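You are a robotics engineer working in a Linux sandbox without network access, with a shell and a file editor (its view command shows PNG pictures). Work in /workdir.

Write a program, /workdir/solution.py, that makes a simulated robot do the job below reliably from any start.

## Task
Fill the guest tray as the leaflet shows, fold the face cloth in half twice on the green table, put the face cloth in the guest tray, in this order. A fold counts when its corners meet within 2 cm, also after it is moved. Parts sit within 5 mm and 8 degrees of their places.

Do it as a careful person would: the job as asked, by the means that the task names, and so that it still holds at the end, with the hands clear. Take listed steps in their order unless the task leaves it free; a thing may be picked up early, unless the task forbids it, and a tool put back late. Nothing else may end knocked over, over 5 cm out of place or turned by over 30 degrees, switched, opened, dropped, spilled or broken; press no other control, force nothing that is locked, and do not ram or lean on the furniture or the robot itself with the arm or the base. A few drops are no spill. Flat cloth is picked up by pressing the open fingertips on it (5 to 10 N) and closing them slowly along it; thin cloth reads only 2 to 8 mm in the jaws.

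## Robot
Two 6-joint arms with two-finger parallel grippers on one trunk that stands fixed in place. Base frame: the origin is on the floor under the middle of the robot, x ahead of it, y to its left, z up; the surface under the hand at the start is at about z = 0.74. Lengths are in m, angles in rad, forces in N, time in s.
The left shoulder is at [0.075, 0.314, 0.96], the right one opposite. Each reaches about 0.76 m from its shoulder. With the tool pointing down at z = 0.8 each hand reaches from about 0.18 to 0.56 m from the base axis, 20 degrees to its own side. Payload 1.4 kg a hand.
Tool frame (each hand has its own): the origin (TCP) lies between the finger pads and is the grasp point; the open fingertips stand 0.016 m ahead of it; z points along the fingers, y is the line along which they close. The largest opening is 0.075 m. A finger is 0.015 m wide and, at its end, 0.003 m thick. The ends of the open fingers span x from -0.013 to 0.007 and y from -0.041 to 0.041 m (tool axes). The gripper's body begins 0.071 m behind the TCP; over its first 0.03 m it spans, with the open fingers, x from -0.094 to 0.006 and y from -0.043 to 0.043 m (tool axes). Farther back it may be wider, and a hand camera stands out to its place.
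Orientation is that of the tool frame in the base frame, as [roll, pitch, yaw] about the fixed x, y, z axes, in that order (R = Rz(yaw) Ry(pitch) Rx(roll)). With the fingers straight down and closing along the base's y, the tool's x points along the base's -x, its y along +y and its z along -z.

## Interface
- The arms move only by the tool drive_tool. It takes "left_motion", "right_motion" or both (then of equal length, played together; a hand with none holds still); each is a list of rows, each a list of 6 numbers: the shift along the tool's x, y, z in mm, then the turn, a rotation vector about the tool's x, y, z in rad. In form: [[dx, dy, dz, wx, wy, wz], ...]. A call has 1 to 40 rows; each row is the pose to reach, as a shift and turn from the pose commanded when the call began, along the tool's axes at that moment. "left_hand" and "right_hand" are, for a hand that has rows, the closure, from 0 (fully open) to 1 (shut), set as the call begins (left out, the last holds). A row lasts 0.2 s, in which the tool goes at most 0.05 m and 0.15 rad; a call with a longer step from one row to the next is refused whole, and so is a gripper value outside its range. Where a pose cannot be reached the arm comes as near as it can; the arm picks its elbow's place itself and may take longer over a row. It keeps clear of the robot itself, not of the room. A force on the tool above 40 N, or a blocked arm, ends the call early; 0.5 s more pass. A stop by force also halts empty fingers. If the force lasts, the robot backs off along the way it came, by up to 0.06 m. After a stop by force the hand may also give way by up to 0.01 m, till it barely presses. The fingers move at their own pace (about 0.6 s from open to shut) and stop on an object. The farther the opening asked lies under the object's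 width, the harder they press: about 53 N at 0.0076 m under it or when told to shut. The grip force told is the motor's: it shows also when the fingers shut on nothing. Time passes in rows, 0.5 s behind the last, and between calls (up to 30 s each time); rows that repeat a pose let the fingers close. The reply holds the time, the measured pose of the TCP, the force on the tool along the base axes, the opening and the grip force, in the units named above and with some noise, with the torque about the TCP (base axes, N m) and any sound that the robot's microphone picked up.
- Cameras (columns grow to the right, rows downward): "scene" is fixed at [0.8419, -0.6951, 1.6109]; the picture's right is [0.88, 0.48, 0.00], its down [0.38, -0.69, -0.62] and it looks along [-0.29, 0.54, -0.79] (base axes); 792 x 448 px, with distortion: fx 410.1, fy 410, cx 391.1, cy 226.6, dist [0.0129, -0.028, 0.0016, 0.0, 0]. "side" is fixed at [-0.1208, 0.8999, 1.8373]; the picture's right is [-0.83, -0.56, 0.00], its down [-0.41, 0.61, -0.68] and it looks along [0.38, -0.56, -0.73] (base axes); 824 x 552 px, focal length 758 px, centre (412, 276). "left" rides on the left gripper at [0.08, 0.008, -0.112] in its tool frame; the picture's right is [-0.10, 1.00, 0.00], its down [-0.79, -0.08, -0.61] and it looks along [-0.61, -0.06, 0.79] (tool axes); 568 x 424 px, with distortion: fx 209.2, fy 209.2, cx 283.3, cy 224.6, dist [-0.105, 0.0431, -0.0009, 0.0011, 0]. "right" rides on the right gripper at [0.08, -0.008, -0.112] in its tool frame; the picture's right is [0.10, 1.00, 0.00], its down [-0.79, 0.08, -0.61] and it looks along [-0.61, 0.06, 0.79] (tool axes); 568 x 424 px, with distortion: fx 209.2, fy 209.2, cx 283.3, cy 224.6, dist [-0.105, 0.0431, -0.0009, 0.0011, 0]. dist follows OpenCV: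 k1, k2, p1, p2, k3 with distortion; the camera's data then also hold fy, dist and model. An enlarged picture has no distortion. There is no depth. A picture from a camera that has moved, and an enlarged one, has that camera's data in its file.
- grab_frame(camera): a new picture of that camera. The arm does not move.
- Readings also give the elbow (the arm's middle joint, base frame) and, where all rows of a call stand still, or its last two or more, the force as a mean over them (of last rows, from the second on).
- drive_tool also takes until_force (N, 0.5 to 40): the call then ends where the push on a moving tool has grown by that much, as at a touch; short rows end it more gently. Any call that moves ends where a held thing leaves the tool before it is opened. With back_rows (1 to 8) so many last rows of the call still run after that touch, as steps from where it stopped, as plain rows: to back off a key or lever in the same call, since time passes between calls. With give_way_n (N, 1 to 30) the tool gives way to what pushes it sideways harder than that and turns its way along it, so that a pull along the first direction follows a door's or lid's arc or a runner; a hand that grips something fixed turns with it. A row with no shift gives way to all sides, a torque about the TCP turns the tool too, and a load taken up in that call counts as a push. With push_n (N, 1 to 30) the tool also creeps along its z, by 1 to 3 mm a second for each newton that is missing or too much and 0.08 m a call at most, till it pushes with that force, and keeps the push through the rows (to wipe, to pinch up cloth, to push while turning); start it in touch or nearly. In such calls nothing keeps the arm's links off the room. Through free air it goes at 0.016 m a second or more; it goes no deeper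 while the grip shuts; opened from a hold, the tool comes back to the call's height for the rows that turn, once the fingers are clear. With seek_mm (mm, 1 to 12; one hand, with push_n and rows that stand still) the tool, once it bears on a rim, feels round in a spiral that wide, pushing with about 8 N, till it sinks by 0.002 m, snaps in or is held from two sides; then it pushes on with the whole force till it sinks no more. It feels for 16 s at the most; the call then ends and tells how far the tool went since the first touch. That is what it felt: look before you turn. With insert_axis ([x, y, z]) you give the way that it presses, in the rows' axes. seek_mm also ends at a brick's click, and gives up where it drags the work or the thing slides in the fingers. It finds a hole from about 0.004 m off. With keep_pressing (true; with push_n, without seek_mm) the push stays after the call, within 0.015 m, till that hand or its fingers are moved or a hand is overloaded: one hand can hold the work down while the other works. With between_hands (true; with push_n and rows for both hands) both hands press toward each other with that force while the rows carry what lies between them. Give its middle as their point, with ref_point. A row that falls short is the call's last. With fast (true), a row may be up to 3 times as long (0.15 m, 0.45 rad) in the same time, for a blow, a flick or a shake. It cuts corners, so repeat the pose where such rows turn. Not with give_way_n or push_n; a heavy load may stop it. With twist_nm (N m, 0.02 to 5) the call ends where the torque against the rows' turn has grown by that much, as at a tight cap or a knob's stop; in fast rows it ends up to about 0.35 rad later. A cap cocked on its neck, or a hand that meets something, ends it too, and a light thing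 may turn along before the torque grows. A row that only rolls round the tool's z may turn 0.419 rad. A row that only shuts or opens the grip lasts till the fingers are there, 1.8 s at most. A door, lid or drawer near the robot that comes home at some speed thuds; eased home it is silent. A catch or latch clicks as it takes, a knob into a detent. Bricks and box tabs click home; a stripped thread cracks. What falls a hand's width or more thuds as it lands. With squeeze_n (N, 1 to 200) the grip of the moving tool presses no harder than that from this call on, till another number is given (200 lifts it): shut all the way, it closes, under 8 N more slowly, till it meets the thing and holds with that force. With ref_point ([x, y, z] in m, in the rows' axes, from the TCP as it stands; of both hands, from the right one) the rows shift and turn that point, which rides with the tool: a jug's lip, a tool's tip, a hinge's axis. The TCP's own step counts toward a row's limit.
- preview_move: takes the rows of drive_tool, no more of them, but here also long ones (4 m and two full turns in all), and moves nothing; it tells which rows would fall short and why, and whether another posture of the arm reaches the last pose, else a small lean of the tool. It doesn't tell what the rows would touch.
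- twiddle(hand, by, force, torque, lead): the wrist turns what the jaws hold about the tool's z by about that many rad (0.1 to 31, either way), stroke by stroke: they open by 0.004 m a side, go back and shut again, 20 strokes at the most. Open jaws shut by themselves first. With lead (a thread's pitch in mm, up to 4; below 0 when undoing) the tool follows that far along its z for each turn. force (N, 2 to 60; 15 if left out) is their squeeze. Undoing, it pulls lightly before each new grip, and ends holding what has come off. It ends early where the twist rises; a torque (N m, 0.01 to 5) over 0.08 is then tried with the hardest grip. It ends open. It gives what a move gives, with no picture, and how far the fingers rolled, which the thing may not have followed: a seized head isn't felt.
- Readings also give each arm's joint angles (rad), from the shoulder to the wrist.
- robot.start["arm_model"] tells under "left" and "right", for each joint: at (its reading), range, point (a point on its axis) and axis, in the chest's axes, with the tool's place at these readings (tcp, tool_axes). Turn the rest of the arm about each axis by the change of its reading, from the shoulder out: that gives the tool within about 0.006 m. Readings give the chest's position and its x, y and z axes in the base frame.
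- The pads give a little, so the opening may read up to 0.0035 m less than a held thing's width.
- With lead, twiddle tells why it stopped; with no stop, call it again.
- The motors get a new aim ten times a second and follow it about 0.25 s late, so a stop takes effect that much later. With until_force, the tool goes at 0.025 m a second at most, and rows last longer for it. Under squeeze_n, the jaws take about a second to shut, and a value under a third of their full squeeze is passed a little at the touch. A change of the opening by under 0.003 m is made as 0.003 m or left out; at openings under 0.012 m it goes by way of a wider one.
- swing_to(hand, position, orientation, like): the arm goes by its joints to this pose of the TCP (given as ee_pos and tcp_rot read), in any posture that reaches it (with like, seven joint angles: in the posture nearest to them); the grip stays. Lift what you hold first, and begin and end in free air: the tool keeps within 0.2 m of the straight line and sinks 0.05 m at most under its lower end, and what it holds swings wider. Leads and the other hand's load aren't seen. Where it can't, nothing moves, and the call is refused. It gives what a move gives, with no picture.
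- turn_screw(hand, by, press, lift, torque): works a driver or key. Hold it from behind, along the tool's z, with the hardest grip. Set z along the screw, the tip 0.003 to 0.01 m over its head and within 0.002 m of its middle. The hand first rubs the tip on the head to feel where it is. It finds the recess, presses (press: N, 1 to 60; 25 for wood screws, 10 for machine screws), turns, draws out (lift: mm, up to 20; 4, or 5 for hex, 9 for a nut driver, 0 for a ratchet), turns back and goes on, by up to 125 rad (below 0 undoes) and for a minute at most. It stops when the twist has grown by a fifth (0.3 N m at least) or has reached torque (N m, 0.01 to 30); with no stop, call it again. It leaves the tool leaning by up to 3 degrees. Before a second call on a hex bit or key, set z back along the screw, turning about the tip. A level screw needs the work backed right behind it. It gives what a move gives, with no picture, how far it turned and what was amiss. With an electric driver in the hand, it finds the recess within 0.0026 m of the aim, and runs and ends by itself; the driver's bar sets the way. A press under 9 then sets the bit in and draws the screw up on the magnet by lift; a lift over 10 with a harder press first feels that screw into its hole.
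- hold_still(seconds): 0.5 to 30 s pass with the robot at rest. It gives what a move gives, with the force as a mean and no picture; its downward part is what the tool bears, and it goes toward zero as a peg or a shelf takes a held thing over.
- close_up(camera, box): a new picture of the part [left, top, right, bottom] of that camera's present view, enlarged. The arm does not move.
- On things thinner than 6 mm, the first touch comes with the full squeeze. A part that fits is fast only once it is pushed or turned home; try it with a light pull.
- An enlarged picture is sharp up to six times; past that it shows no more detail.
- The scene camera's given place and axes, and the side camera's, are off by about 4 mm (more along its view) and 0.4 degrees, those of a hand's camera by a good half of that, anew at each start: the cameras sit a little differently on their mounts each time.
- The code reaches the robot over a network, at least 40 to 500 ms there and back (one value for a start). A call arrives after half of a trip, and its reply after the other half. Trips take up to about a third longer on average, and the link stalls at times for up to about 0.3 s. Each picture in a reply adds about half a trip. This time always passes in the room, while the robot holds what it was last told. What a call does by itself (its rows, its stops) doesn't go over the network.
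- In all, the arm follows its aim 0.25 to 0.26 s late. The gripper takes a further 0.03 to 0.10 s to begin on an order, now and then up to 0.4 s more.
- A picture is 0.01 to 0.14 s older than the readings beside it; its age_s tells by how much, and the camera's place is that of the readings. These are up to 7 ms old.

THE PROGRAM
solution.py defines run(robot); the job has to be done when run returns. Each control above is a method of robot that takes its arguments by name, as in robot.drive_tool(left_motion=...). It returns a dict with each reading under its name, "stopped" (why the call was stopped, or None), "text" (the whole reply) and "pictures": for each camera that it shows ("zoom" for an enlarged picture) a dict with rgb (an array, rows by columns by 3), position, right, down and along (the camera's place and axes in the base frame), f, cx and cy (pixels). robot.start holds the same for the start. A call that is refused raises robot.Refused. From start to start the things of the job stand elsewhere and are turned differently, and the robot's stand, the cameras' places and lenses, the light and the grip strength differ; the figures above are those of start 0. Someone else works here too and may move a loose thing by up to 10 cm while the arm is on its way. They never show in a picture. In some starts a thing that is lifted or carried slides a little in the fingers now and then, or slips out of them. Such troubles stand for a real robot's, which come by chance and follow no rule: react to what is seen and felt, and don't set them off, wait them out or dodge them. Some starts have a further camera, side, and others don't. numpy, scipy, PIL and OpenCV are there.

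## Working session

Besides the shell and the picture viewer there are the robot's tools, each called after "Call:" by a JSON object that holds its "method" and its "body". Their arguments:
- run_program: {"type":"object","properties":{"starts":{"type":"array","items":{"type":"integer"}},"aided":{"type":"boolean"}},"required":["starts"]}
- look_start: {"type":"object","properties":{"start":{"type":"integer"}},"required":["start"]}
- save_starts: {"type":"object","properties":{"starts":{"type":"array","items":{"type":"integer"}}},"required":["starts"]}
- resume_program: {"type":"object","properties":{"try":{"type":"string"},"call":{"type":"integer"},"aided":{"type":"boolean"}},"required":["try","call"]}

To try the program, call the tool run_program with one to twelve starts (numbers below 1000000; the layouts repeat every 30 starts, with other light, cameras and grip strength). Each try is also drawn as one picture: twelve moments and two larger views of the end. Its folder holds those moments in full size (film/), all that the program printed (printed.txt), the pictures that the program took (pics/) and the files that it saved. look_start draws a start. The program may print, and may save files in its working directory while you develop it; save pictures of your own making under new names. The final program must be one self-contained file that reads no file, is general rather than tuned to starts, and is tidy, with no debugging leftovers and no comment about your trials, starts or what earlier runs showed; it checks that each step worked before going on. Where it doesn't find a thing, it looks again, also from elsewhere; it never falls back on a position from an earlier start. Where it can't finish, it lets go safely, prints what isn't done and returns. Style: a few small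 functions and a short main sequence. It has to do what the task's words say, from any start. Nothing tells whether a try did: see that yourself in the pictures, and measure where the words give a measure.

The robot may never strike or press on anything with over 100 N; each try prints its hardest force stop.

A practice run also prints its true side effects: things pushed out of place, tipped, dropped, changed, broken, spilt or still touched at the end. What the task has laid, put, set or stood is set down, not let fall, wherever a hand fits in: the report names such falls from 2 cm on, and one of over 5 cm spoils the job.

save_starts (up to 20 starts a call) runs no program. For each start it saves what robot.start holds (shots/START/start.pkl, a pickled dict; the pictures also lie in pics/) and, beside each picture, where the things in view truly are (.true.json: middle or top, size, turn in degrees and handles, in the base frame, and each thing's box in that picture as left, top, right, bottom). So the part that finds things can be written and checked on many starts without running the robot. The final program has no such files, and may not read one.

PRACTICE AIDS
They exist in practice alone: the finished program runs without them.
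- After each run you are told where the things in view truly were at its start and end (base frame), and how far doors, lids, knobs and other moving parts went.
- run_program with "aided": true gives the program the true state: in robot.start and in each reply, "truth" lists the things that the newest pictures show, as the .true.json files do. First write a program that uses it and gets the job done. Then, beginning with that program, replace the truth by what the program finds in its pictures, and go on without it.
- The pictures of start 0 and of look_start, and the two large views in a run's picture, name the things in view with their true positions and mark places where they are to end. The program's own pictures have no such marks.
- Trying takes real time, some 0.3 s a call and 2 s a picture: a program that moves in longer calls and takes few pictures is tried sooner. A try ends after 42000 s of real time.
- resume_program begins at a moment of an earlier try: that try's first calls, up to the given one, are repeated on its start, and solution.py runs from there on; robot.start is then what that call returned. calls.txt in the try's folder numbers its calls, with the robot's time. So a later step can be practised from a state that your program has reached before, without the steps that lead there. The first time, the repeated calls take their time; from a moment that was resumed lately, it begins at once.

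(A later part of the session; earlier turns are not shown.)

```bash
cd /workdir && cat src/handle.py src/corners.py exp/cyc.py src/devhead.py
```

```text
# -------------------------------------------------------- handling the cloth

TOE = np.array([0.002, 0.0, TIP])
STIFFNESS = np.array([90, 90, 90, 18, 14, 14])
NIP_SQUEEZE, EMPTY, WIDEST_ROLL = 25, 0.0007, 1.8


def tips_at(spot, height, axes):
    """The tool's pose that has the fingertips at a height over a spot of the table."""
    return at_level(spot, TABLE_Z + height) - axes @ TOE, axes


def tips(pose):
    return pose[0] + pose[1] @ TOE


def shifted(pose, way):
    return pose[0] + at_level(way, 0.0), pose[1]


def within_reach(arm, pose):
    """The pose, leaned outwards or inwards about the fingertips as far as the arm needs to reach it."""
    aside = turn(2, arm.bearing(tips(pose)))[:, 1]
    for lean in sorted(np.arange(-22, 43) * 0.04, key=abs):
        leaned = tips_at(tips(pose), tips(pose)[2] - TABLE_Z, spin(-lean * aside) @ pose[1])
        q = arm.solve(*leaned, 0.12)
        if q is not None and arm.leeway(q) > 0.003:
            return leaned
    raise Trouble("a pose is out of reach")


def reaching(arm, spot, height, heading, lean=0.0):
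    """The tool's pose over a spot that comes nearest to a heading and an outward lean."""
    roll = np.clip(heading - arm.bearing(spot), -WIDEST_ROLL, WIDEST_ROLL)
    return within_reach(arm, tips_at(spot, height, hand_axes(arm.bearing(spot), lean, roll)))


def heading_of(arm, pose):
    """Where the hand's camera faces, as an angle near the arm's bearing."""
    return arm.bearing(pose[0]) + wrap(angle_of(pose[1][:, 1]) - np.pi / 2 - arm.bearing(pose[0]))


def footings(scene, arm, spot, across, gap):
    """The rating and the tool's pose for each way that the fingertips can stand level on a spot."""
    for way, lean in itertools.product((1, -1), (0.05, -0.2, 0.28, -0.42, 0.5, 0.7, 0.88)):
        pose = tips_at(spot, 0, hand_axes(angle_of(way * leftwards(across)), lean))
        rating = ease(arm, pose, np.array([0.05, 0.05, 0.15, 0.05, 0.05, 0.05]))
        if rating is not None:
            rating -= lean ** 2 + crowding(scene, arm, lifted(pose, 0.003), None, gap)
            if rating > -np.inf:
                yield rating, pose


def is_free(scene, ways):
    """Whether the arms can go through equally many poses together and meet nothing but the table top."""
    ways = spaced({arm: [way[0], *way] for arm, way in ways.items()}, 0.05, 0.2)
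    paths = {arm: [arm.solve(*pose, 0.01) for pose in way] for arm, way in ways.items()}
    if any(q is None for path in paths.values() for q in path):
        dev_why("reach", [[i for i, q in enumerate(path) if q is None] for path in paths.values()])
        return False
    for arm, path in paths.items():
        other = scene.rig.other(arm)
        for i, q in enumerate(path):
            room = scene.room(arm, q, 0.03, neighbour=other.bulk(paths[other][i] if other in paths else other.goal))
            room[0, 1] = np.inf
            if room.min() < 0:
                dev_why(arm.side, i, len(path), np.unravel_index(room.argmin(), room.shape), room.min())
                return False
    return True


def pressing(arm, pose, force):
    """The posture to aim at for the fingertips to press down with a force at this pose."""
    q = arm.solve(*pose)
    if q is None:
        raise Trouble("a pose is out of reach")
    levers = jacobian(arm.side, q)
    lift = levers[2] + np.cross(levers[3:].T, pose[1] @ TOE)[:, 2]
    return np.clip(q - force * lift / STIFFNESS, *arm.limits.T)


def hover(scene, poses, gap):
    for arm, pose in poses.items():
        travel(scene, arm, arm.solve(*lifted(pose, HOVER)), max(gap, 1e-4))


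def touch_down(scene, poses, force):
    """Press the hovering fingertips on the cloth at poses on the table; gives the poses at which they have met it."""
    rig = scene.rig
    rig.follow({arm: [lifted(pose, 0.03)] * 3 for arm, pose in poses.items()}, 0.07)
    for arm, pose in poses.items():
        rig.settle(arm, lifted(pose, 0.03)[0], 0.0025, weights=(1, 1, 0.2), rounds=2)
    rig.follow({arm: [lifted(arm.aim(), -0.03)] * 2 for arm in poses}, 0.06)
    poses = {arm: lifted(pose, arm.pose()[0][2] - pose[0][2] - 0.002) for arm, pose in poses.items()}
    rig.play({arm: [pressing(arm, pose, share * force) for share in (0.5, 1, 1)] for arm, pose in poses.items()})
    log("pressed", [((tips(pose) - TABLE_Z * UP) * 1000, (tips(arm.pose()) - tips(pose)) * 1000, DEV["last"][arm.side + "_wrist_force"]) for arm, pose in poses.items()])
    return poses


def rub(scene, poses, shifts, force, rows, **grip):
    """Move pressing fingertips evenly along the table."""
    shares = [*np.linspace(0, 1, rows + 1)[1:], 1, 1]
    scene.rig.play({arm: [pressing(arm, shifted(pose, share * shifts[arm]), force) for share in shares]
                    for arm, pose in poses.items()}, **grip)
    return {arm: shifted(pose, shifts[arm]) for arm, pose in poses.items()}


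def nip(scene, poses, shifts, force=6):
    """Pinch up the cloth, shifting the hands as they close for one finger to stay; gives the points that are held."""
    poses = touch_down(scene, poses, force)
    poses = rub(scene, poses, shifts, force, 4, gaps={arm: 0.0 for arm in poses}, squeeze=NIP_SQUEEZE)
    log("shut", [(arm.gap * 1000, (tips(arm.pose()) - tips(pose)) * 1000) for arm, pose in poses.items()])
    held = {arm: tips(arm.pose())[:2] for arm in poses}
    carry(scene, {arm: [lifted(pose, 0.005), lifted(pose, 0.025)] for arm, pose in poses.items()})
    return held


def carry(scene, ways, speed=0.14):
    """Move the hands that hold the cloth."""
    scene.rig.follow(ways, speed)
    if min(arm.gap for arm in ways) < EMPTY:
        raise Trouble("the cloth is not in the fingers")


def lift_off(scene, arms):
    try:
        scene.rig.follow({arm: [lifted(arm.pose(), 0.015), reaching(arm, tips(arm.pose()), 0.09, heading_of(arm, arm.pose()))]
                          for arm in arms}, 0.1)
    except Trouble:
        scene.rig.swing({arm: arm.q - [0, 0.2, 0, 0, 0, 0] for arm in arms})


def release(scene, arms):
    scene.rig.grip({arm: 0.04 for arm in arms})
    lift_off(scene, arms)


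def set_down(scene, poses, inward, height):
    """Bring pinched points down at poses on the table, drawing the cloth straight behind them, and let go."""
    carry(scene, {arm: [lifted(shifted(pose, 0.012 * inward), height + 0.035), *[lifted(pose, height + 0.014)] * 3]
                  for arm, pose in poses.items()}, 0.06)
    for arm, pose in poses.items():
        scene.rig.settle(arm, lifted(pose, height + 0.014)[0], 0.002, weights=(1, 1, 0.3))
    scene.rig.follow({arm: [lifted(arm.aim(), pose[0][2] + height - arm.pose()[0][2])] * 2 for arm, pose in poses.items()}, 0.05)
    log("set down", [(arm.pose()[0] - pose[0]) * 1000 for arm, pose in poses.items()])
    release(scene, poses)


def let_go(scene):
    """After a mishap, lower what the hands still hold of the cloth on to the work place and take them away."""
    def holds(arm):
        return EMPTY < arm.gap < 0.028 and tips(arm.pose())[2] > TABLE_Z + 0.05
    for arm in sorted(scene.rig.arms[::-1], key=holds):
        spot, heading = tips(arm.pose()), heading_of(arm, arm.pose())
        with contextlib.suppress(Trouble):
            if holds(arm) and not holds(scene.rig.other(arm)):
                make_way(scene, arm)
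                stages = [(0.1, spot[2] - TABLE_Z), *np.linspace((0.13, spot[2] - TABLE_Z), (0.18, 0.035), 5)]
                way = [reaching(arm, work_place(scene) + [ahead, 0], height, heading) for ahead, height in stages]
                while way and not is_free(scene, {arm: way}):
                    way.pop()
                scene.rig.follow({arm: [arm.aim(), *way]})
        with contextlib.suppress(Trouble):
            scene.rig.grip({arm: 0.045})
            if tips(arm.pose())[2] < TABLE_Z + 0.07:
                lift_off(scene, [arm])


def best_footing(scene, spot, across, gap, shift):
    """The arm and the tool's pose that are best for pressing on a spot and moving on from there."""
    options = [(rating, arm, pose) for arm in scene.rig.arms for rating, pose in footings(scene, arm, spot, across, gap)
               if is_free(scene, {arm: [pose, shifted(pose, shift), lifted(shifted(pose, shift), 0.03)]})]
    if not options:
        raise Trouble("the cloth is out of reach")
    return max(options, key=first)[1:]


def smooth_out(scene, spot, way):
    """Hold the cloth down at a spot with one finger while the other strokes it the given way."""
    arm, pose = best_footing(scene, spot, way, OPENING, way * OPENING / 2)
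    tilted = tips_at(spot, 0, spin(at_level(leftwards(way), 0.0) * -0.05) @ pose[1])
    hover(scene, {arm: tilted}, 0)
    poses = touch_down(scene, {arm: tilted}, 3)
    for gap in np.linspace(0, OPENING, 4)[1:]:
        poses = rub(scene, poses, {arm: way * OPENING / 6}, 3, 1, gaps={arm: gap})
    lift_off(scene, [arm])


# ------------------------------------------------- the corners of the layers

GRAIN, STROKE = 0.0003, 20


def viewpoints(scene, arm, target, outward, heading, lean):
    """Postures that move a hand's camera, without turning it, round a ring from which it sees a point."""
    axes = hand_axes(heading, lean)
    eyes = target[:2] + 0.05 * outward + ring(1, 6) * [0.04, 0.085] @ turn(2, heading)[:2, :2].T
    eyes = at_level(eyes, TABLE_Z + max(0.06 + (axes @ (arm.eye[0] - TOE))[2], 0.18))
    right, down, along = ((target - eyes) @ axes @ arm.eye[1]).T
    in_view = (np.abs(right) < 0.95 * along) & (np.abs(down + 0.43 * along) < 0.32 * along)
    postures = [arm.solve(eye - axes @ arm.eye[0], axes, 0.06) for eye in eyes[in_view]]
    return [q for q in postures if q is not None and arm.leeway(q) > 0.006]


def shots_around(scene, target, outward):
    """Close shots of a point from above and from outside."""
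    options = []
    for arm, aside, lean in itertools.product(scene.rig.arms, np.arange(-8, 8) * np.pi / 8, np.arange(-6, 9) * 0.1):
        postures = viewpoints(scene, arm, target, outward, angle_of(-outward) + aside, lean)
        options.append((len(postures) - 0.3 * abs(aside) - lean ** 2 - arm.distance(target), arm, postures))
    for _, arm, postures in sorted(options, key=first, reverse=True):
        postures = [q for q in postures if scene.room(arm, q, OPENING).min() > 0.004]
        if len(postures) > 3:
            make_way(scene, arm)
            for q in postures:
                travel(scene, arm, q, OPENING)
                scene.rig.rest()
                yield scene.rig.look(arm, target + at_level(ring(0.04, 8), 0.0))
                dev_note(DEV["note"], (target[:2] + 0.012 * outward, -outward))
            return
    raise Trouble("a corner of the cloth cannot be looked at")


def stroke(angle, start, end):
    """A filter that averages over a stretch of the ray at this angle."""
    along, aside = np.moveaxis(np.stack(np.meshgrid(*[np.arange(-STROKE, STROKE + 1)] * 2), -1) @ turn(2, angle)[:2, :2], -1, 0)
    weights = np.maximum(1 - np.abs(aside), 0) * (along >= start * STROKE) * (along <= end * STROKE)
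    return weights / weights.sum()


def edge_starts(image, seen, angles):
    """For each angle and pixel, how clearly a sharp edge sets out from there; shadows have soft edges."""
    fine, coarse = [np.stack(np.gradient(cv2.GaussianBlur(image, (0, 0), blur), axis=(1, 0))) for blur in (0.8, 2.5)]
    sharp, soft = [np.einsum("iyxc,jyxc->yxij", fine, slopes).reshape(*seen.shape, 4) for slopes in (fine, coarse)]
    grain = 5 * np.median(sharp[seen] @ [1, 0, 0, 1]) + 1e-6
    for angle in angles:
        along, across = [np.outer(way, way).ravel() for way in turn(2, angle)[:2, :2].T.astype(np.float32)]
        edges = np.maximum(sharp @ (across - 2 * along) - 1.4 * np.maximum(soft @ across, 0), 0) ** 2 / (sharp @ across + 1e-6)
        edges = cv2.dilate((seen * edges / (edges + grain)).astype(np.float32), None)
        near, far, behind = [cv2.filter2D(edges, -1, stroke(angle, *stretch)) for stretch in ((0.1, 0.5), (0.5, 1), (-0.7, -0.2))]
        yield np.minimum(near, far) - 0.5 * behind


def corner_rays(shot, target, sides):
    """The rays to what looks like corners of the cloth with edges along these two ways, and how much it does."""
    grid = target + at_level(np.stack(np.meshgrid(*[np.arange(-0.045, 0.045, GRAIN)] * 2), -1) @ sides, 0.0)
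    pixels = shot.project(grid)
    seen = ndimage.minimum_filter(shot.open(pixels), 7)
    if not seen.any():
        return np.zeros((0, 3)), np.zeros(0)
    swerves = np.radians(np.arange(-35, 36, 7))
    starts = np.array(list(edge_starts(np.sqrt(sample(shot.smooth, pixels) + 4), seen, np.r_[swerves, swerves + np.pi / 2])))
    ones, others = np.split(starts, 2)
    square_or_sharper = np.maximum.accumulate(others).take(np.arange(len(swerves)) + 1, 0, mode="clip")
    inside = shot.colours(shot.project(grid + at_level(0.002 * sides.sum(0), 0.0)))
    cloth = ramp(cv2.blur(ramp(inside[..., 1] + 0.5 * inside[..., 0], 0.05, 0.2), (7, 7)), 0.1, 0.5)
    scores = np.minimum(ones, square_or_sharper).max(0) * cloth
    found = (scores == ndimage.maximum_filter(scores, 11)) & (scores > 0.2)
    return unit(grid[found] - shot.position), scores[found]


def crossings(shots, sightings, level):
    """The points near a level where well scored rays of several shots meet; each ray counts for one point."""
    rays, scores = map(np.concatenate, zip(*sightings))
    views = np.repeat(np.arange(len(shots)), [len(own) for own, _ in sightings])
    across = np.eye(3) - rays[:, :, None] * rays[:, None]
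    feet = np.einsum("nij,nj->ni", across, np.array([shot.position for shot in shots])[views])
    i, j = np.nonzero(views[:, None] < views)
    points = np.linalg.solve(across[i] + across[j], (feet[i] + feet[j])[..., None])[..., 0]
    points = points[np.abs(points[:, 2] - level) < 0.03]
    passes = np.exp(-0.5 * np.sum((np.einsum("nij,pj->pni", across, points) - feet) ** 2, -1) / 0.001 ** 2)
    while len(points):
        support = np.mean([(passes * scores)[:, views == view].max(1, initial=0) for view in range(len(shots))], 0)
        if support.max() < 0.3:
            return
        weights = passes[support.argmax()] * scores
        yield np.linalg.solve(np.tensordot(weights, across, 1), weights @ feet)
        scores = scores * (passes[support.argmax()] < 0.2)


def layer_corners(scene, corners, index, height):
    """The corners of the layers that show at one corner of the folded cloth, from the lowest up."""
    inward = unit(unit(corners[index - 1] - corners[index]) + unit(corners[index - 3] - corners[index]))
    sides = unit(np.array([inward - leftwards(inward), inward + leftwards(inward)]))
    target = at_level(corners[index] + 0.012 * inward, TABLE_Z + height)
    shots = list(shots_around(scene, target, -inward))
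    found = list(crossings(shots, [corner_rays(shot, target, sides) for shot in shots], target[2]))
    log(DEV["note"], len(shots), shots[0].arm.side, [(p * 1000).round(1) for p in found])
    return np.reshape(sorted(found, key=lambda point: point[2]), (-1, 3))


def span_of(points):
    """The largest level distance between two of the points."""
    return np.linalg.norm(points[:, None, :2] - points[:, :2], axis=2).max()


def middle_of(points):
    return (points.min(0) + points.max(0))[:2] / 2
def peek(scene,Q,i,note,h):
    DEV['note']=note; return layer_corners(scene,Q,i,h)
def from_packet(scene,k):
    Q=folded_to(scene,SIDE/2,.012); peek(scene,Q,0,'C2',.014)
    way=put_in_bay(scene,Q); make_way(scene); dev_zoom(scene,'LAID',.14); dev_save(scene,f'bay{k}.pkl')
    o=see_cloth(scene,.018); Q=quadrangle(o); log('folded',Q,side_lengths(Q),shortfalls(o,Q)); i=int((Q@way).argmax()); peek(scene,Q,i,'C3',.02)
    if k<2: peek(scene,Q,(i+1)%4,'C4',.02)
def cycle(scene,k):
    global BITE,NIP_GAP
    Q=spread(scene); log('FLAT',dev_cloth()); dev_save(scene,f'flat{k}.pkl')
    BITE=TUNE.get('nip',.032); NIP_GAP=BITE+.01
    try: fold_first(scene,Q)
    finally: BITE,NIP_GAP=.032,.042
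    make_way(scene); dev_zoom(scene,'FOLD1',.16); dev_save(scene,f'strip{k}.pkl')
    Q=folded_to(scene,SIDE,.006); peek(scene,Q,3,'C1',.008); peek(scene,Q,0,'C0',.008)
    fold_second(scene,Q); make_way(scene); dev_zoom(scene,'FOLD2'); dev_save(scene,f'packet{k}.pkl')
    from_packet(scene,k)
def clear_bay(scene):
    for _ in range(3):
        if not scene.tray.covers(at_level(see_cloth(scene,.012).mean(0),TABLE_Z)): return
        take_from_bay(scene); log('TAKEN',dev_cloth(),[dev_offset(scene,p) for p in scene.parts[2:]])
def guarded(scene,f,*a):
    try: f(scene,*a); return True
    except Trouble as t:
        log('TROUBLE',t); let_go(scene)
import pickle, time, os, traceback
DEV = dict(shots=[], t0=time.time(), calls=0, t=0, truth=None, file=None)
def fmt(a):
    if isinstance(a, (np.ndarray, np.floating, float)): return str(np.round(np.asarray(a, float), 4).tolist())
    if isinstance(a, (list, tuple)): return '[' + ', '.join(map(fmt, a)) + ']'
    return str(a)
def log(*a):
    s = ' '.join(map(fmt, a))
    if DEV['file']: print(f"[c{DEV['calls']} t{DEV['t']:.0f} p{len(DEV['shots'])-1}]", s, file=DEV['file'], flush=True)
    elif DEV.get('say'): print(s)
def keep(shot):
    if DEV['file']: shot.truth = DEV['truth']; shot.call = DEV['calls']; DEV['shots'].append(shot)
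    if len(DEV['shots']) > 30: DEV['shots'][-31] = packed(DEV['shots'][-31])
def packed(s):
    return s if isinstance(s, dict) else dict(rgb=cv2.imencode('.jpg', s.rgb, [cv2.IMWRITE_JPEG_QUALITY, 97, cv2.IMWRITE_JPEG_SAMPLING_FACTOR, cv2.IMWRITE_JPEG_SAMPLING_FACTOR_444])[1] if str(getattr(s, 'note', ''))[:1] != 'C' else cv2.imencode('.png', s.rgb)[1], position=s.position, axes=s.axes, focal=s.focal, centre=s.centre, dist=s.dist, tint=s.tint,
              hidden=cv2.imencode('.png', s.hidden)[1], cam=s.arm.side if s.arm else 'scene', q=s.q, truth=s.truth, call=s.call, note=getattr(s, 'note', None),
              hands=getattr(s, 'hands', None))
def dev_mem():
    import resource
    return resource.getrusage(resource.RUSAGE_SELF).ru_maxrss // 1024
class Spy:
    def __init__(s, robot):
        s.r = robot; s.start = robot.start; s.Refused = robot.Refused; DEV['truth'] = robot.start.get('truth'); DEV['file'] = open('log.txt', 'w')
    def __getattr__(s, name):
        def call(**k):
            DEV['calls'] += 1
            o = getattr(s.r, name)(**k)
            DEV['t'] = o.get('t', DEV['t']); DEV['truth'] = o.get('truth', DEV['truth']); DEV['last'] = o
            for line in o['text'].split('\n'):
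                if not line.startswith(('left', 'right', 'chest', 't:', 'taken')) and 'times' not in line: log('  >>', line)
            return o
        return call
def true_things():
    T = {}
    for t in DEV['truth'] or []:
        n = t['name'].split()[-1]
        if 'centre' in t and 'cheese' not in t['name']: T[{'tube': 'balm'}.get(n, n)] = t
    return T
def dump(extra=None):
    S = [packed(s) for s in DEV['shots']]
    pickle.dump(dict(shots=S, extra=extra), open('shots.pkl', 'wb'))
    log('real time', round(time.time() - DEV['t0']), 'cpu', round(time.process_time()), 'MB', dev_mem())

def dev_pose(t):
    return np.array(t['centre']), t['tilt']
def dev_true(part):
    t = true_things().get(part.name)
    return t and [((np.array(t['centre']) - part.world([0, 0, max(t['size'][2], part.height) / 2 if part.name == 'candle' else part.height / 2])) * 1000).round(1), t['tilt']]
def dev_offset(scene, part):
    T = true_things(); t, y = T.get(part.name), T.get('tray')
    if not t or not y: return None
    seat = np.array(y['centre']) + turn(2, scene.tray.place.value[2]) @ [*Tray.pockets[part.name if part.name != 'soap' else 'dish'][:2], 0]
    return [((np.array(t['centre']) - seat)[:2] * 1000).round(1), 'foot', round((t['foot_top_z'][0] - .74) * 1000), 'tilt', t['tilt']]

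def dev_save(scene, name='state.pkl'):
    rig = scene.rig
    D = dict(table=scene.table.place.value, tray=scene.tray.place.value, leaflet=scene.leaflet.place.value, scene_error=rig.scene_error.value,
             tints={(k.side if k else 'scene'): v for k, v in rig.tints.items()}, lenses={k: {a: b for a, b in v.__dict__.items() if a != 'rgb'} for k, v in rig.lenses.items()},
             parts=[(p.frame and p.pose(), p.stowed) for p in scene.parts], calls=DEV['calls'],
             arms=[dict(offsets=a.offsets.value, stand=a.stand.value, mount=a.mount.value, **{k: getattr(a, k) for k in ('way', 'trim', 'goal', 'sent', 'parked', 'eye', 'limits', 'base', 'side')}) for a in rig.arms])
    pickle.dump(D, open(name, 'wb')); log('SAVED', name, DEV['calls'])
def dev_load(robot, D):
    rig = Rig.__new__(Rig); rig.robot = robot; rig.arms = []
    for d in D['arms']:
        a = Arm.__new__(Arm); a.__dict__.update(d); a.load = a.hold = None
        for k in ('offsets', 'stand', 'mount'): setattr(a, k, Unknown(d[k], 0.001))
        a.read(robot.start); a.parked_bulk = a.bulk(a.parked); rig.arms.append(a)
    rig.left, rig.right = rig.arms; rig.scene_error = Unknown(D['scene_error'], 0.001)
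    rig.tints = {getattr(rig, k, None): v for k, v in D['tints'].items()}; rig.lenses = {}
    for k, v in D['lenses'].items(): rig.lenses[k] = View.__new__(View); rig.lenses[k].__dict__.update(v)
    scene = Scene(rig, Table(D['table']), Tray(D['tray']), Leaflet(D['leaflet'])); rig.screen = scene.leaflet
    for p, (pose, stowed) in zip(scene.parts, D['parts']):
        p.stowed = stowed
        if pose: p.put(*pose)
    DEV['calls'] = D['calls']; DEV['scene'] = scene
    return scene
def dev_cloth():
    c = true_things().get('cloth')
    return c and [(np.array(c['own_corners']) * 1000 - [0, 0, 740]).round().astype(int).tolist(), c['lies_open']]
def dev_outline(outline, note):
    if DEV['file']:
        DEV['shots'][-1].note = note; DEV['shots'][-1].hands = DEV['outline'] = dict(outline=outline, marks=[]); log(note, dev_cloth())
def dev_mark(points):
    if DEV['file']: DEV['outline']['marks'] = np.array(points)
def dev_note(note, more=None):
    if DEV['file']: DEV['shots'][-1].note = note; DEV['shots'][-1].hands = more
def dev_why(*a):
    DEV['why'] = fmt(a)
    if DEV.get('whys'): log('why', *a)
def dev_zoom(scene, note, r=0.11):
    c = true_things().get('cloth')
    if DEV['file'] and c:
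        at = tips(min(scene.rig.arms, key=lambda a: a.pose()[0][2]).pose()) if note in ('held', 'carried') else at_level(c['centre'], .75)
        scene.rig.look(None, at + block([-r, -r, -.01], [r, r, 0], 1)).note = note
        log(note, dev_cloth(), [((tips(a.pose()) * 1000).round(), a.gap) for a in scene.rig.arms if a.pose()[0][2] < .95])
def dev_parked_zoom(scene, note):
    make_way(scene); dev_zoom(scene, note, .16 if note == 'FOLD1' else .12)
```

```bash
cd /workdir && cat src/spread.py src/outline.py src/fit.py; cat mk.sh dev.py sv.py
```

```text
# ------------------------------------------------------- spreading the cloth

NIP_GAP, BITE = 0.045, 0.035
# How far ahead of the work place and how high the hands go while they lay a hanging cloth down.
LAY_OUTWARDS = np.array([(-0.02, 0.33), (0.01, 0.265), (0.09, 0.19), (0.18, 0.11), (0.23, 0.065), (0.275, 0.025), (0.3, 0.009)])
LAY_INWARDS = np.array([(0.36, 0.33), (0.33, 0.265), (0.25, 0.19), (0.16, 0.11), (0.11, 0.065), (0.065, 0.025), (0.03, 0.009)])


def work_place(scene, wanted=0.12):
    """The middle of the near edge of a free square beside the tray, as far to the left as wanted if there is room."""
    near, left = scene.table.place.value[:2] + Table.size * [-0.5, 0.5]
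    beside = scene.tray.world(Tray.corners)[:, 1].max() + 0.045 + SIDE / 2
    return np.array([max(near + 0.015, 0.26), max(beside, min(wanted, left - 0.05 - SIDE / 2))])


def corner_nips(scene, arm, corner, along, inward):
    """The rating, the tool's pose, the closing shift and the point that is held, for each way to pinch a corner."""
    diagonal = unit(along + inward)
    for across, merit in ((diagonal, 0.5), (along, 0), (inward, 0)):
        held = corner + BITE * unit(across + diagonal)
        for rating, pose in footings(scene, arm, held - across * NIP_GAP / 2, across, NIP_GAP):
            yield rating + merit, pose, across * 0.4 * NIP_GAP, held


def laying_ways(scene, nips, span, place, course, lean):
    """The poses that take two pinched points up, square them to the robot and lay the cloth down behind them."""
    left, right = (nips[arm][3] for arm in scene.rig.arms)
    swerve = wrap(np.pi / 2 - angle_of(left - right))
    stages = [(1, place + [ahead, 0], height) for ahead, height in course]
    stages = [(share, stages[0][1], height) for share, height in ((0, 0.1), (0.25, 0.22), (0.5, 0.29), (0.75, 0.33))] + stages
    ways = {}
    for arm, (_, pose, shift, _) in nips.items():
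        ways[arm] = [lifted(shifted(pose, shift), 0.03)]
        for share, goal, height in stages:
            half = SIDES[arm.side] * (share * span * unit(left - right) + (1 - share) * (left - right)) / 2
            spot = share * goal + (1 - share) * (left + right) / 2 + turn(2, share * swerve)[:2, :2] @ half
            ways[arm].append(reaching(arm, spot, height, heading_of(arm, pose) + share * swerve, lean))
    return ways


def plan_laying(scene, ends, place, courses, whole=False):
    """The poses and shifts that pinch the ends of an edge and the ways on along the course for a near or a far edge, or None."""
    along = unit(ends[1] - ends[0])
    options = []
    for arms in (scene.rig.arms, scene.rig.arms[::-1]):
        swerve = wrap(-SIDES[arms[0].side] * np.pi / 2 - angle_of(along))
        choices = [list(corner_nips(scene, arm, end, sign * along, leftwards(along)))
                   for arm, end, sign in zip(arms, ends, (1, -1))] if abs(swerve) < 2.1 else [[]]
        for pair in itertools.product(*choices):
            twists = [abs(heading_of(arm, n[1]) + swerve - arm.bearing(place + [0.15, 0])) for arm, n in zip(arms, pair)]
            rating = pair[0][0] + pair[1][0] - np.sum(ramp(np.array(twists), 1.4, 3)) * 2
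            options.append((rating, dict(zip(arms, pair)), courses[arms[0] is scene.rig.right]))
    options = (option for option in sorted(options, key=first, reverse=True)
               if is_free(scene, {arm: [n[1], lifted(n[1], HOVER)] for arm, n in option[1].items()}))
    for _, nips, course in itertools.islice(options, 25):
        span = np.linalg.norm(np.subtract(*[n[3] for n in nips.values()]))
        span += SIDE - 0.004 - np.linalg.norm(ends[1] - ends[0]) if whole else 0
        for lean in (0, 0.4, 0.8):
            with contextlib.suppress(Trouble):
                ways = laying_ways(scene, nips, span, place, course, lean)
                if is_free(scene, ways):
                    log("laying", ends, course[0], "span", span, lean, [(arm.side, n[0], n[2]) for arm, n in nips.items()])
                    return {arm: n[1] for arm, n in nips.items()}, {arm: n[2] for arm, n in nips.items()}, ways
    return None


def lay_by_edge(scene, outline, known, last, turn_over):
    """Lift the cloth by a long straight stretch, best an edge of its own, and lay it down; gives where it was let go."""
    rated = []
    for ends, likeness in straight_edges(outline):
        length = np.linalg.norm(ends[1] - ends[0])
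        likeness = np.maximum(likeness, [0.7 * any(np.linalg.norm(end - corner) < 0.05 for corner in known) for end in ends])
        again = len(last) == 2 and shortfalls(ends, last).max() < 0.07
        whole = abs(length - SIDE + 0.012) < 0.025 and likeness.min() > 0.3
        rated.append((likeness.sum() + whole - 5 * abs(length - SIDE) - 3 * again, ends, whole))
    log("edges", [(r, e) for r, e, _ in sorted(rated, key=first, reverse=True)[:3]])
    for rating, ends, whole in sorted(rated, key=first, reverse=True)[:3]:
        plan = rating > 0 and plan_laying(scene, ends, work_place(scene), (LAY_INWARDS, LAY_OUTWARDS)[::-1 if turn_over else 1], whole)
        if plan:
            dev_mark(ends)
            poses, shifts, ways = plan
            hover(scene, poses, NIP_GAP)
            nip(scene, poses, shifts)
            carry(scene, ways)
            release(scene, scene.rig.arms)
            return [tips(way[-1])[:2] for way in ways.values()]
    return None


def lay_by_tip(scene, outline, middle, depth):
    """Hang the cloth from an outlying point and lay it down with its lowest corner trailing; gives where it was let go."""
    arm = scene.rig.left
    end = np.minimum(work_place(scene) + [0.14, 0.26], [1, scene.table.place.value[1] + Table.size[1] / 2 - 0.07])
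    start = end - [0, 0.42]
    for tip, _ in peaks(outline, np.linalg.norm(outline - middle, axis=1), 8, 0.05):
        inward = unit(outline.mean(0) - tip)
        sides = unit(inward - leftwards(inward)), unit(inward + leftwards(inward))
        for _, pose, shift, held in sorted(corner_nips(scene, arm, tip + depth * inward, *sides), key=first, reverse=True)[:6]:
            stages = [(held, 0.1), ((held + start) / 2, 0.33), (start, 0.43)]
            stages += [(start + share * (end - start), height) for share, height in ((0.2, 0.34), (0.55, 0.18), (0.9, 0.03), (1, 0.012))]
            roll = heading_of(arm, pose) - arm.bearing(held)
            try:
                way = [reaching(arm, spot, height, arm.bearing(spot) + roll) for spot, height in stages]
            except Trouble:
                continue
            if is_free(scene, {arm: [lifted(pose, 0.03), *way]}):
                dev_mark([tip])
                hover(scene, {arm: pose}, NIP_GAP)
                nip(scene, {arm: pose}, {arm: shift})
                carry(scene, {arm: way}, 0.18)
                release(scene, [arm])
                return [end]
    raise Trouble("the cloth is out of reach")


def spread(scene):
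    """Lay the cloth out flat; gives its corners."""
    last, known, best, idle, smoothed, misses = [], [], 0, 0, 0, 0
    for _ in range(16):
        outline = see_cloth(scene)
        square, share = quadrangle(outline), share_open(outline)
        short = shortfalls(outline, square)
        squarish = np.abs(side_lengths(square) - SIDE).max() < 0.025 and share > 0.85
        log("open", share, side_lengths(square), short)
        if squarish and short.max() < 0.011:
            return square
        try:
            if squarish and short.max() < 0.05 and smoothed < 3:
                smoothed += 1
                corner = square[short.argmax()]
                way = unit(corner - nearest(outline, corner))
                dev_mark([corner - way * (2 * short.max() + 0.015), corner])
                smooth_out(scene, corner - way * (2 * short.max() + 0.015), way)
                continue
            best, idle = (share, 0) if share > best + 0.04 else (best, idle + 1)
            if len(last) == 1:
                known = known + [outline[np.linalg.norm(outline - last[0], axis=1).argmax()]]
            laid = last and idle < 3 and lay_by_edge(scene, outline, known, last, smoothed > 1)
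            if not laid:
                laid, best = lay_by_tip(scene, outline, np.mean(last or outline, 0), 0.012 * (misses % 4)), 0
            last, known, smoothed, misses = laid, laid if last else [], 0, 0
        except Trouble as trouble:
            log("TROUBLE", trouble)
            let_go(scene)
            last, known, misses = [], [], misses + 1
    raise Trouble("the cloth does not come to lie flat")


# ------------------------------------------------------- the cloth's outline

SIDE, CELL = 0.3, 0.002
CLOTH_LOOKOUTS = {"left": (0.25, 0.26, 0.98, 0, -0.1, 0), "right": (0.9, 0.32, 1.0, 0, 0.05, 0)}


def is_purple(c):
    blueness = c[..., 1] + 0.5 * np.minimum(c[..., 0], 0.3) - 0.1 * np.clip(c[..., 2], -1.5, 0.5)
    return ramp(blueness, 0.3, 0.54) * band(c[..., 0], 0.03, 0.1, 0.5, 0.65)


def cloth_outline(scene, shots, height):
    """The outline, anticlockwise, of what looks like cloth at this height in every shot that sees it."""
    spans = [np.arange(-size / 2 - 0.04, size / 2 + 0.04, CELL) for size in scene.table.size]
    cells = scene.table.world(at_level(np.stack(np.meshgrid(*spans), -1), height))
    votes = np.full(cells.shape[:2], 2.0, np.float32)
    for shot in shots:
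        if shot.position[0] > scene.leaflet.place.value[0]:
            shot.hide(scene.leaflet.corners(), 0.008)
        pixels = shot.project(cells)
        votes = np.where(shot.open(pixels), np.minimum(votes, sample(shot.painted(is_purple), pixels)), votes)
    mask = cv2.GaussianBlur(votes % 2, (0, 0), 1.0) > 0.5
    loops = cv2.findContours(mask.astype(np.uint8), cv2.RETR_EXTERNAL, cv2.CHAIN_APPROX_NONE)[0]
    if max(map(cv2.contourArea, loops), default=0) < 0.06 * (SIDE / CELL) ** 2:
        raise Trouble("the cloth is not found")
    loop = max(loops, key=cv2.contourArea)[::-1, 0]
    return along_loop(cells[loop[:, 1], loop[:, 0], :2], CELL)[0]


def see_cloth(scene, height=0.003):
    """The cloth's outline from the scene camera and from both hands."""
    rig = scene.rig
    make_way(scene)
    shots = [scene.overview()]
    rig.swing({arm: lookout(arm, *CLOTH_LOOKOUTS[arm.side]) for arm in rig.arms}, gaps={arm: 0.0 for arm in rig.arms})
    rig.rest()
    shots += [rig.look(arm) for arm in rig.arms]
    rig.swing({arm: arm.parked for arm in rig.arms})
    scene.find_tray_again(shots)
    scene.heap, scene.outline = None, cloth_outline(scene, shots, height)
    dev_outline(scene.outline, "seen")
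    return scene.outline


def confirm_outline(scene, arm):
    """Make sure that a hand's camera finds cloth all along the inside of the last outline."""
    shot = scene.rig.look(arm)
    inside = scene.outline + 0.012 * leftwards(unit(np.roll(scene.outline, -5, 0) - np.roll(scene.outline, 5, 0)))
    pixels = shot.project(at_level(inside, TABLE_Z + 0.004))
    if np.mean(is_table(shot.colours(pixels)) * shot.open(pixels)) > 0.15:
        raise Trouble("the cloth is not where it was")


def share_open(outline):
    return cv2.contourArea(outline.astype(np.float32)) / SIDE ** 2


def leftwards(way):
    return np.asarray(way)[..., 1::-1] * [-1, 1]


def angle_of(way):
    return np.arctan2(way[..., 1], way[..., 0])


def nearest(outline, point):
    return outline[np.linalg.norm(outline - point, axis=1).argmin()]


def quadrangle(outline):
    """Where the four straight sides of an outline meet, anticlockwise from the near right."""
    corners = cv2.boxPoints(cv2.minAreaRect(outline.astype(np.float32))).astype(float)
    normals = unit(leftwards(np.roll(corners, -1, 0) - corners))
    offsets = np.sum(normals * corners, 1)
    for width in (0.012, 0.006, 0.004):
        misses = outline @ normals.T - offsets
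        for i in range(4):
            weights = (np.abs(misses).argmin(1) == i) / (1 + (misses[:, i] / width) ** 2) ** 2 + 1e-9
            normal = np.linalg.eigh(np.cov(outline.T, aweights=weights))[1][:, 0]
            if abs(normal @ normals[i]) > 0.9:
                normals[i] = normal * np.sign(normal @ normals[i])
            offsets[i] = np.average(outline @ normals[i], weights=weights)
    corners = np.array([np.linalg.solve(normals[[i - 1, i]], offsets[[i - 1, i]]) for i in range(4)])
    return np.roll(corners, -corners.sum(1).argmin(), 0)


def side_lengths(corners):
    return np.linalg.norm(np.roll(corners, -1, 0) - corners, axis=1)


def shortfalls(outline, corners):
    """How far the outline stays from each corner."""
    return np.array([np.linalg.norm(nearest(outline, corner) - corner) for corner in corners])


def straight_edges(outline):
    """The ends of the outline's long straight stretches, and how much each end looks like a corner of the cloth."""
    def bend(reach):
        ahead, behind = (np.roll(outline, int(k * reach / CELL), 0) - outline for k in (-1, 1))
        return wrap(angle_of(ahead) - angle_of(-behind))
    wide, sharp = bend(0.05), bend(0.016)
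    likeness = band(wide, 1.0, 1.4, 1.8, 2.3) * ramp(sharp, 0.7, 1.2)
    ends = np.flatnonzero((sharp + wide == ndimage.maximum_filter1d(sharp + wide, 25, mode="wrap")) & (sharp + wide > 0.7))
    ends = np.r_[ends, np.flatnonzero((wide == ndimage.minimum_filter1d(wide, 25, mode="wrap")) & (wide < -0.5))]
    for i, j in itertools.permutations(ends, 2):
        stretch = np.roll(outline, -i, 0)[:(j - i) % len(outline) + 1]
        length = np.linalg.norm(stretch[-1] - stretch[0])
        bulge = np.abs((stretch - stretch[0]) @ leftwards(unit(stretch[-1] - stretch[0]))).max()
        if 0.22 < length < 0.37 and bulge < 0.008 + 0.04 * length:
            yield outline[[i, j]], likeness[[i, j]]


def sight_corner(scene, arm, guess, along, inward, height, least=0.5):
    """Where a hand's camera sees a corner of the cloth whose edges run the given ways."""
    shot = scene.rig.look(arm, at_level(guess + ring(0.08, 8), TABLE_Z))
    steps = np.stack(np.meshgrid(*[np.arange(-80, 81) / 1000] * 2), -1)
    grid = guess + steps @ [along, inward]
    pixels = shot.project(at_level(grid, TABLE_Z + height))
    votes = (2 * sample(shot.painted(is_purple), pixels) - 1) * shot.open(pixels)
    depth = steps[50:-50, 50:-50].min(-1)
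    pattern = np.sign(depth) * (np.abs(depth) < 0.0075)
    scores = cv2.filter2D(votes, -1, pattern / np.abs(pattern).sum(), borderType=cv2.BORDER_CONSTANT)
    corner = grid.reshape(-1, 2)[scores.argmax()]
    log("corner", guess, corner, scores.max(), dev_cloth())
    dev_note("corner")
    if scores.max() < least:
        raise Trouble("a corner of the cloth is not seen")
    return corner


# ------------------------------------------------------- colours and outlines

def chroma(rgb):
    """Log ratios of red and of blue to green, and log brightness."""
    logs = np.log(np.asarray(rgb, np.float32) + 6)
    return np.stack([logs[..., 0] - logs[..., 1], logs[..., 2] - logs[..., 1], logs[..., 1]], -1)


def table_tint(shot, known):
    """The table's colour in a picture: the commonest one ahead of the robot, or the one nearest to the known."""
    pixels = block((0, 0), shot.size - 1, 6)
    ground = shot.on_level(pixels, TABLE_Z)
    ahead = shot.open(pixels) & (np.abs(ground[:, 0] - 0.58) < 0.3) & (np.abs(ground[:, 1]) < 0.45)
    colours = chroma(sample(shot.smooth, pixels[ahead]))
    colours = colours[(colours[:, 2] > 4.0) & (colours[:, 2] < 5.5)]
    if known is None:
        counts, a, b = np.histogram2d(colours[:, 0], colours[:, 1], 80, [[-0.7, 0.2], [-0.8, 0.3]])
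        greenness = ramp(-a[:-1, None] - b[None, :-1], 0.1, 0.3)
        i, j = np.unravel_index((ndimage.gaussian_filter(counts, 2) * greenness).argmax(), counts.shape)
        known = np.array([a[i], b[j], 5.0], np.float32)
    near = colours[(np.abs(colours[:, 0] - known[0]) < 0.05) & (np.abs(colours[:, 1] - known[1]) < 0.1)]
    return np.median(near, 0) if len(near) > 100 else known


def first(pair):
    return pair[0]


def ramp(x, zero, one):
    return np.clip((x - zero) / (one - zero), 0, 1)


def band(x, a, b, c, d):
    return ramp(x, a, b) * ramp(x, d, c)


def is_table(c):
    return ramp(c[..., 0] + 0.3 * np.maximum(c[..., 1], -0.1), 0.13, 0.07) * ramp(np.abs(c[..., 1]), 0.32, 0.22)


def is_wood(c):
    return ramp(c[..., 0], 0.14, 0.24) * ramp(c[..., 0], 0.75, 0.6) * ramp(c[..., 1], 0.05, -0.05)


def is_cloth(c):
    return ramp(c[..., 0], 0.04, 0.12) * ramp(c[..., 0], 0.7, 0.55) * ramp(c[..., 1], 0.28, 0.4)


def oblong(x, y):
    return np.array([[x, y], [-x, y], [-x, -y], [x, -y]]) / 2


def at_level(xy, z):
    xy = np.asarray(xy, float)[..., :2]
    return np.concatenate([xy, np.broadcast_to(z, xy.shape[:-1])[..., None]], -1)


def along_loop(loop, step):
    """Evenly spaced points on a closed line, and its tangents there."""
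    legs = np.roll(loop, -1, 0) - loop
    ends = np.cumsum(np.linalg.norm(legs, axis=1))
    at = np.arange(step / 2, ends[-1], step)
    i = np.searchsorted(ends, at)
    return loop[i] + legs[i] - unit(legs[i]) * (ends[i] - at)[:, None], unit(legs[i])


def silhouette(corners, eye, step):
    """Points and anticlockwise tangents of a convex body's outline as seen from the eye."""
    sight = unit(unit(corners - eye).mean(0))
    across = np.linalg.svd(sight[None])[2][1]
    flat = (corners - eye) @ np.array([across, np.cross(across, sight), sight]).T
    hull = cv2.convexHull((1000 * flat[:, :2] / np.maximum(flat[:, 2:], 1e-3)).astype(np.float32), returnPoints=False)
    return along_loop(corners[hull[:, 0]], step)


def find_edges(shot, points, tangents, reach, score):
    """Search across an outline for edges whose inner and outer colours score; indices, pixels and normals."""
    pixels = shot.project(points)
    normals = unit(shot.project(points + 1e-4 * tangents) - pixels)[:, ::-1] * [-1, 1]
    gap = 5
    offsets = np.arange(-int(2 * reach) - gap, int(2 * reach) + gap + 1) / 2
    lines = pixels[:, None] + offsets[:, None] * normals[:, None]
    rgb, colours, free = sample(shot.smooth, lines), shot.colours(lines), shot.open(lines)
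    slope = np.linalg.norm(rgb[:, gap + 1:1 - gap] - rgb[:, gap - 1:-1 - gap], axis=-1)
    peak = (slope >= ndimage.maximum_filter1d(slope, 3, axis=1)) & free[:, :-2 * gap] & free[:, 2 * gap:]
    peak[:, [0, -1]] = False
    merit = peak * score(colours[:, :-2 * gap], colours[:, 2 * gap:]) * slope / (slope + 6)
    merit /= 1 + 0.5 * (offsets[gap:-gap] / reach) ** 2
    rows = np.flatnonzero(merit.max(1) > 0.2)
    best = merit.argmax(1)[rows]
    a, b, c = (slope[rows, best + k] for k in (-1, 0, 1))
    shift = offsets[best + gap] + 0.25 * (c - a) / np.maximum(2 * b - a - c, 1e-6)
    return rows, pixels[rows] + shift[:, None] * normals[rows], normals[rows]


class Match:
    """The edges of a body found in a shot; called, it gives how many pixels each is off the model."""

    def __init__(self, shot, body, reach):
        self.shot, self.body, self.unknowns = shot, body, shot.unknowns + [body.place]
        origin, axes = body.pose()
        found, self.expected = [], 0
        for points, tangents, score in body.outlines((shot.position - origin) @ axes):
            world = points @ axes.T + origin
            rows, pixels, normals = find_edges(shot, world, tangents @ axes.T, reach, score)
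            found.append((points[rows], pixels, normals))
            self.expected += shot.open(shot.project(world)).sum()
        self.points, self.pixels, self.normals = map(np.concatenate, zip(*found))

    def __call__(self):
        origin, axes = self.body.pose()
        return np.sum((self.shot.project(self.points @ axes.T + origin, self.shot.pose()) - self.pixels) * self.normals, 1)


def adjust(matches, free, noise):
    """One robust Gauss-Newton step of the free unknowns."""
    firsts = dict(zip(free, np.cumsum([0] + [len(u.value) for u in free])))
    slope = np.concatenate([(u.value - u.prior) / u.spread for u in free])
    curve = np.eye(len(slope))
    for match in matches:
        miss, index, columns = match(), [], []
        for u in filter(firsts.__contains__, match.unknowns):
            for i in range(len(u.value)):
                u.value[i] += 1e-6
                columns.append((match() - miss) * 1e6 * u.spread[i])
                u.value[i] -= 1e-6
                index.append(firsts[u] + i)
        if index:
            weighted = np.array(columns) / (noise ** 2 + miss ** 2) / 3
            curve[np.ix_(index, index)] += weighted @ np.array(columns).T
            slope[index] += weighted @ miss
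    step = np.linalg.solve(curve, slope)
    for u in free:
        u.value -= step[firsts[u]:firsts[u] + len(u.value)] * u.spread


def refine(shots, bodies, free, reaches):
    """Fit the free unknowns to the bodies' outlines; gives the share of the visible outline that is found."""
    for reach in reaches:
        matches = [Match(shot, body, reach) for shot in shots for body in bodies]
        for _ in range(3 if free else 0):
            adjust(matches, list(dict.fromkeys(free)), reach / 6)
        for shot in shots:
            shot.position, shot.axes = shot.pose()
    return sum(np.sum(np.abs(match()) < 1.5) for match in matches) / max(sum(m.expected for m in matches), 12)
#!/bin/bash
# mk.sh exp/file.py : dev build
cd /workdir; (for f in $(cat src/ORDER); do cat src/$f.py; done; cat src/devhead.py; cat "$@") > solution.py; python3 -m py_compile solution.py; date
grep -oE "^(def|class) \w+" solution.py | sort | uniq -d | sed 's/^/DUPLICATE /' >&2
import pickle,glob,json,sys,time
for f in open('/workdir/src/ORDER').read().split(): exec(compile(open(f'/workdir/src/{f}.py').read(),f'/workdir/src/{f}.py','exec'))
exec(open('/workdir/src/devhead.py').read())
sys.path.insert(0,'/workdir')
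from mont import mont
np.set_printoptions(precision=4,suppress=True,linewidth=200)
def joints(o,side): return np.delete(np.array(o[side+'_joint angles']),2)
def truth(s):
    T={}
    for k in (s%30,s%30+30):
      for f in glob.glob(f'/workdir/shots/{k}/pics/*.true.json'):
        for t in json.load(open(f))['things']:
            n=t['name'].split()[-1]
            if 'cheese' in t['name']: continue
            if n=='tray' and 'top' in t: n='bay'
            T[{'tube':'balm'}.get(n,n)]=dict(t,c=np.array(t.get('centre',t.get('top'))))
    return T
class FakeRobot:
    class Refused(Exception): pass
    def __init__(s,k): s.start=pickle.load(open(f'/workdir/shots/{k}/start.pkl','rb'))
    def swing_to(s,**k): return s.start
    def grab_frame(s,camera): return s.start
    def close_up(s,camera,box): return dict(pictures=dict(zoom=s.start['pictures'][camera]))
def load(run):
    """shots of a run as Shot objects with frozen poses"""
    D=pickle.load(open(f'{run}/shots.pkl','rb')); out=[]
    for d in D['shots']:
        s=Shot.__new__(Shot); s.__dict__.update(d); s.rgb=cv2.imdecode(d['rgb'],1); s.hidden=cv2.imdecode(d['hidden'],0)
        s.size=np.array(s.rgb.shape[1::-1]); s.arm=None; s.given=(s.position,s.axes); s.error=Unknown(np.zeros(6),[0.0007]*3+[0.0025]*3); s.unknowns=[s.error]
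        s.screen=Leaflet(D['extra']['leaflet']); out.append(s)
    return out,D['extra']
def ready(s):
    s.smooth=cv2.GaussianBlur(s.rgb.astype(np.float32),(0,0),0.8); return s
def dots(im,shot,P,col,r=0):
    for u in shot.project(P).reshape(-1,2):
        if shot.inside(u): cv2.circle(im,(int(round(u[0])),int(round(u[1]))),r,col,-1)
def overlay(shot,bodies,hid=True):
    im=shot.rgb.copy()
    if hid: im[cv2.morphologyEx(shot.hidden,cv2.MORPH_GRADIENT,np.ones((2,2)))>0]=(255,0,255)
    for b in bodies:
        o,R=b.pose()
        if hasattr(b,'outlines'):
            for P,_,_ in b.outlines((shot.position-o)@R): dots(im,shot,P@R.T+o,(0,255,255))
        else: dots(im,shot,b.corners(),(0,0,255),2)
    return im
def show(p,u,Z=300):
    m=Match(u,p,3); r=.04*u.scale(p.middle()); c=u.project(p.middle()); k=Z/2/r
    im=cv2.warpAffine(u.rgb,np.array([[k,0,Z/2-k*c[0]],[0,k,Z/2-k*c[1]]]),(Z,Z),flags=cv2.INTER_CUBIC)
    for Q,_,_ in p.outlines(p.local(u.position)):
        for v in (u.project(p.world(Q))-c)*k+Z/2: cv2.circle(im,tuple(v.round().astype(int)),1,(255,0,255),-1)
    for v in (m.pixels-c)*k+Z/2: cv2.circle(im,tuple(v.round().astype(int)),1,(0,255,255),-1)
    return im
def sheet(ims,name='v/s.png',cols=6):
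    ims=list(ims); ims+=[ims[0]*0]*(-len(ims)%cols)
    cv2.imwrite(name,np.vstack([np.hstack(ims[i:i+cols]) for i in range(0,len(ims),cols)])[:,:,::-1])

def true_scene(s):
    rig=Rig(FakeRobot(s)); T=truth(s)
    for a in rig.arms: a.parked=a.goal=a.q=parking_posture(rig,a); a.parked_bulk=a.bulk(a.parked)
    T.setdefault('leaflet',dict(c=T['table']['c']+[.23,-.1,0],yaw=-90))
    yaw=lambda n:np.radians(T[n]['yaw'])
    sc=Scene(rig,Table([*T['table']['c'][:2],0]),Tray([*T['tray']['c'][:2],yaw('tray')]),Leaflet([*T['leaflet']['c'][:2],(yaw('leaflet')+np.pi/4)%(np.pi/2)-np.pi/4])); rig.screen=sc.leaflet
    for p in sc.parts: p.put(at_level(T[p.name]['c'],TABLE_Z),np.eye(3))
    h=sc.heap=Heap.__new__(Heap); C=np.array(T['cloth']['corners']+T['cloth']['own_corners'])[:,:2].astype(np.float32); H=cv2.convexHull(C)
    h.cells=np.array([[*g[:2],z] for g in sc.spots(.01) for d in [cv2.pointPolygonTest(H,tuple(g[:2]),True)+.015] if d>0 for z in np.arange(.744,min(T['cloth']['top_z'],.76+d),.01)]); h.tree=cKDTree(h.cells)
    return sc

class Kin:
    class Refused(Exception): pass
    def __init__(s,S): s.p={d['side']:d['sent'] for d in S['arms']}; s.g={k:.04 for k in s.p}; s.start=s.rep()
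    def rep(s):
        o=dict(t=0,text='t:',stopped=None)
        for k,p in s.p.items(): o.update({k+'_joint angles':np.insert(inverse(k,*p),2,0),k+'_finger_gap':max(s.g[k],.004),k+'_wrist_force':[0,0,0]})
        DEV['last']=o; return o
    def drive_tool(s,**k):
        for a in s.p:
            if a+'_motion' in k: r=np.array(k[a+'_motion'][-1]); p,R=s.p[a]; s.p[a]=(p+R@r[:3]/1000,R@spin(r[3:]))
            if a+'_hand' in k: s.g[a]=.075*(1-k[a+'_hand'])
        return s.rep()
    def __getattr__(s,n): return lambda **k:s.rep()
def kscene(f):
    D=pickle.load(open('/workdir/runs/'+f,'rb')); sc=dev_load(Kin(D),D)
    def read(reply):
        for a in sc.rig.arms: a.read(reply); a.q=a.goal.copy()
        return reply
    sc.rig.read=read; return sc
exec(open('/workdir/dev.py').read())
import multiprocessing as mp
def one(s):
    rig=Rig(FakeRobot(s)); T=truth(s); w=rig.look()
    table=Table(find_oblong(w,is_table,Table.size,TABLE_Z,np.radians(np.arange(-20,21,4)))); sh=refine([w],[table],[table.place],(12,6,3))
    tr=[t for f in glob.glob(f'/workdir/shots/{s}/pics/*.true.json') for t in json.load(open(f))['things'] if t['name'].endswith('tray') and 'centre' in t][0]
    x,y,a=find_oblong(w,is_wood,Tray.size,TABLE_Z+.015,np.radians(np.arange(0,180,3)))
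    return f"{s} cam{w.position.round(2)} table {sh:.2f} {((table.place.value[:2]-T['table']['c'][:2])*1000).round()} {table.place.value[2]:.3f} tray {((np.array([x,y])-tr['centre'][:2])*1000).round()} {(np.degrees(a)-tr['yaw']+90)%180-90:.0f}",cv2.resize(overlay(w,[table,Tray((x,y,a))]),(380,230))
with mp.Pool(2) as p: R=p.map(one,eval(sys.argv[1]))
print('\n'.join(r[0] for r in R)); sheet([r[1] for r in R],cols=5)
```

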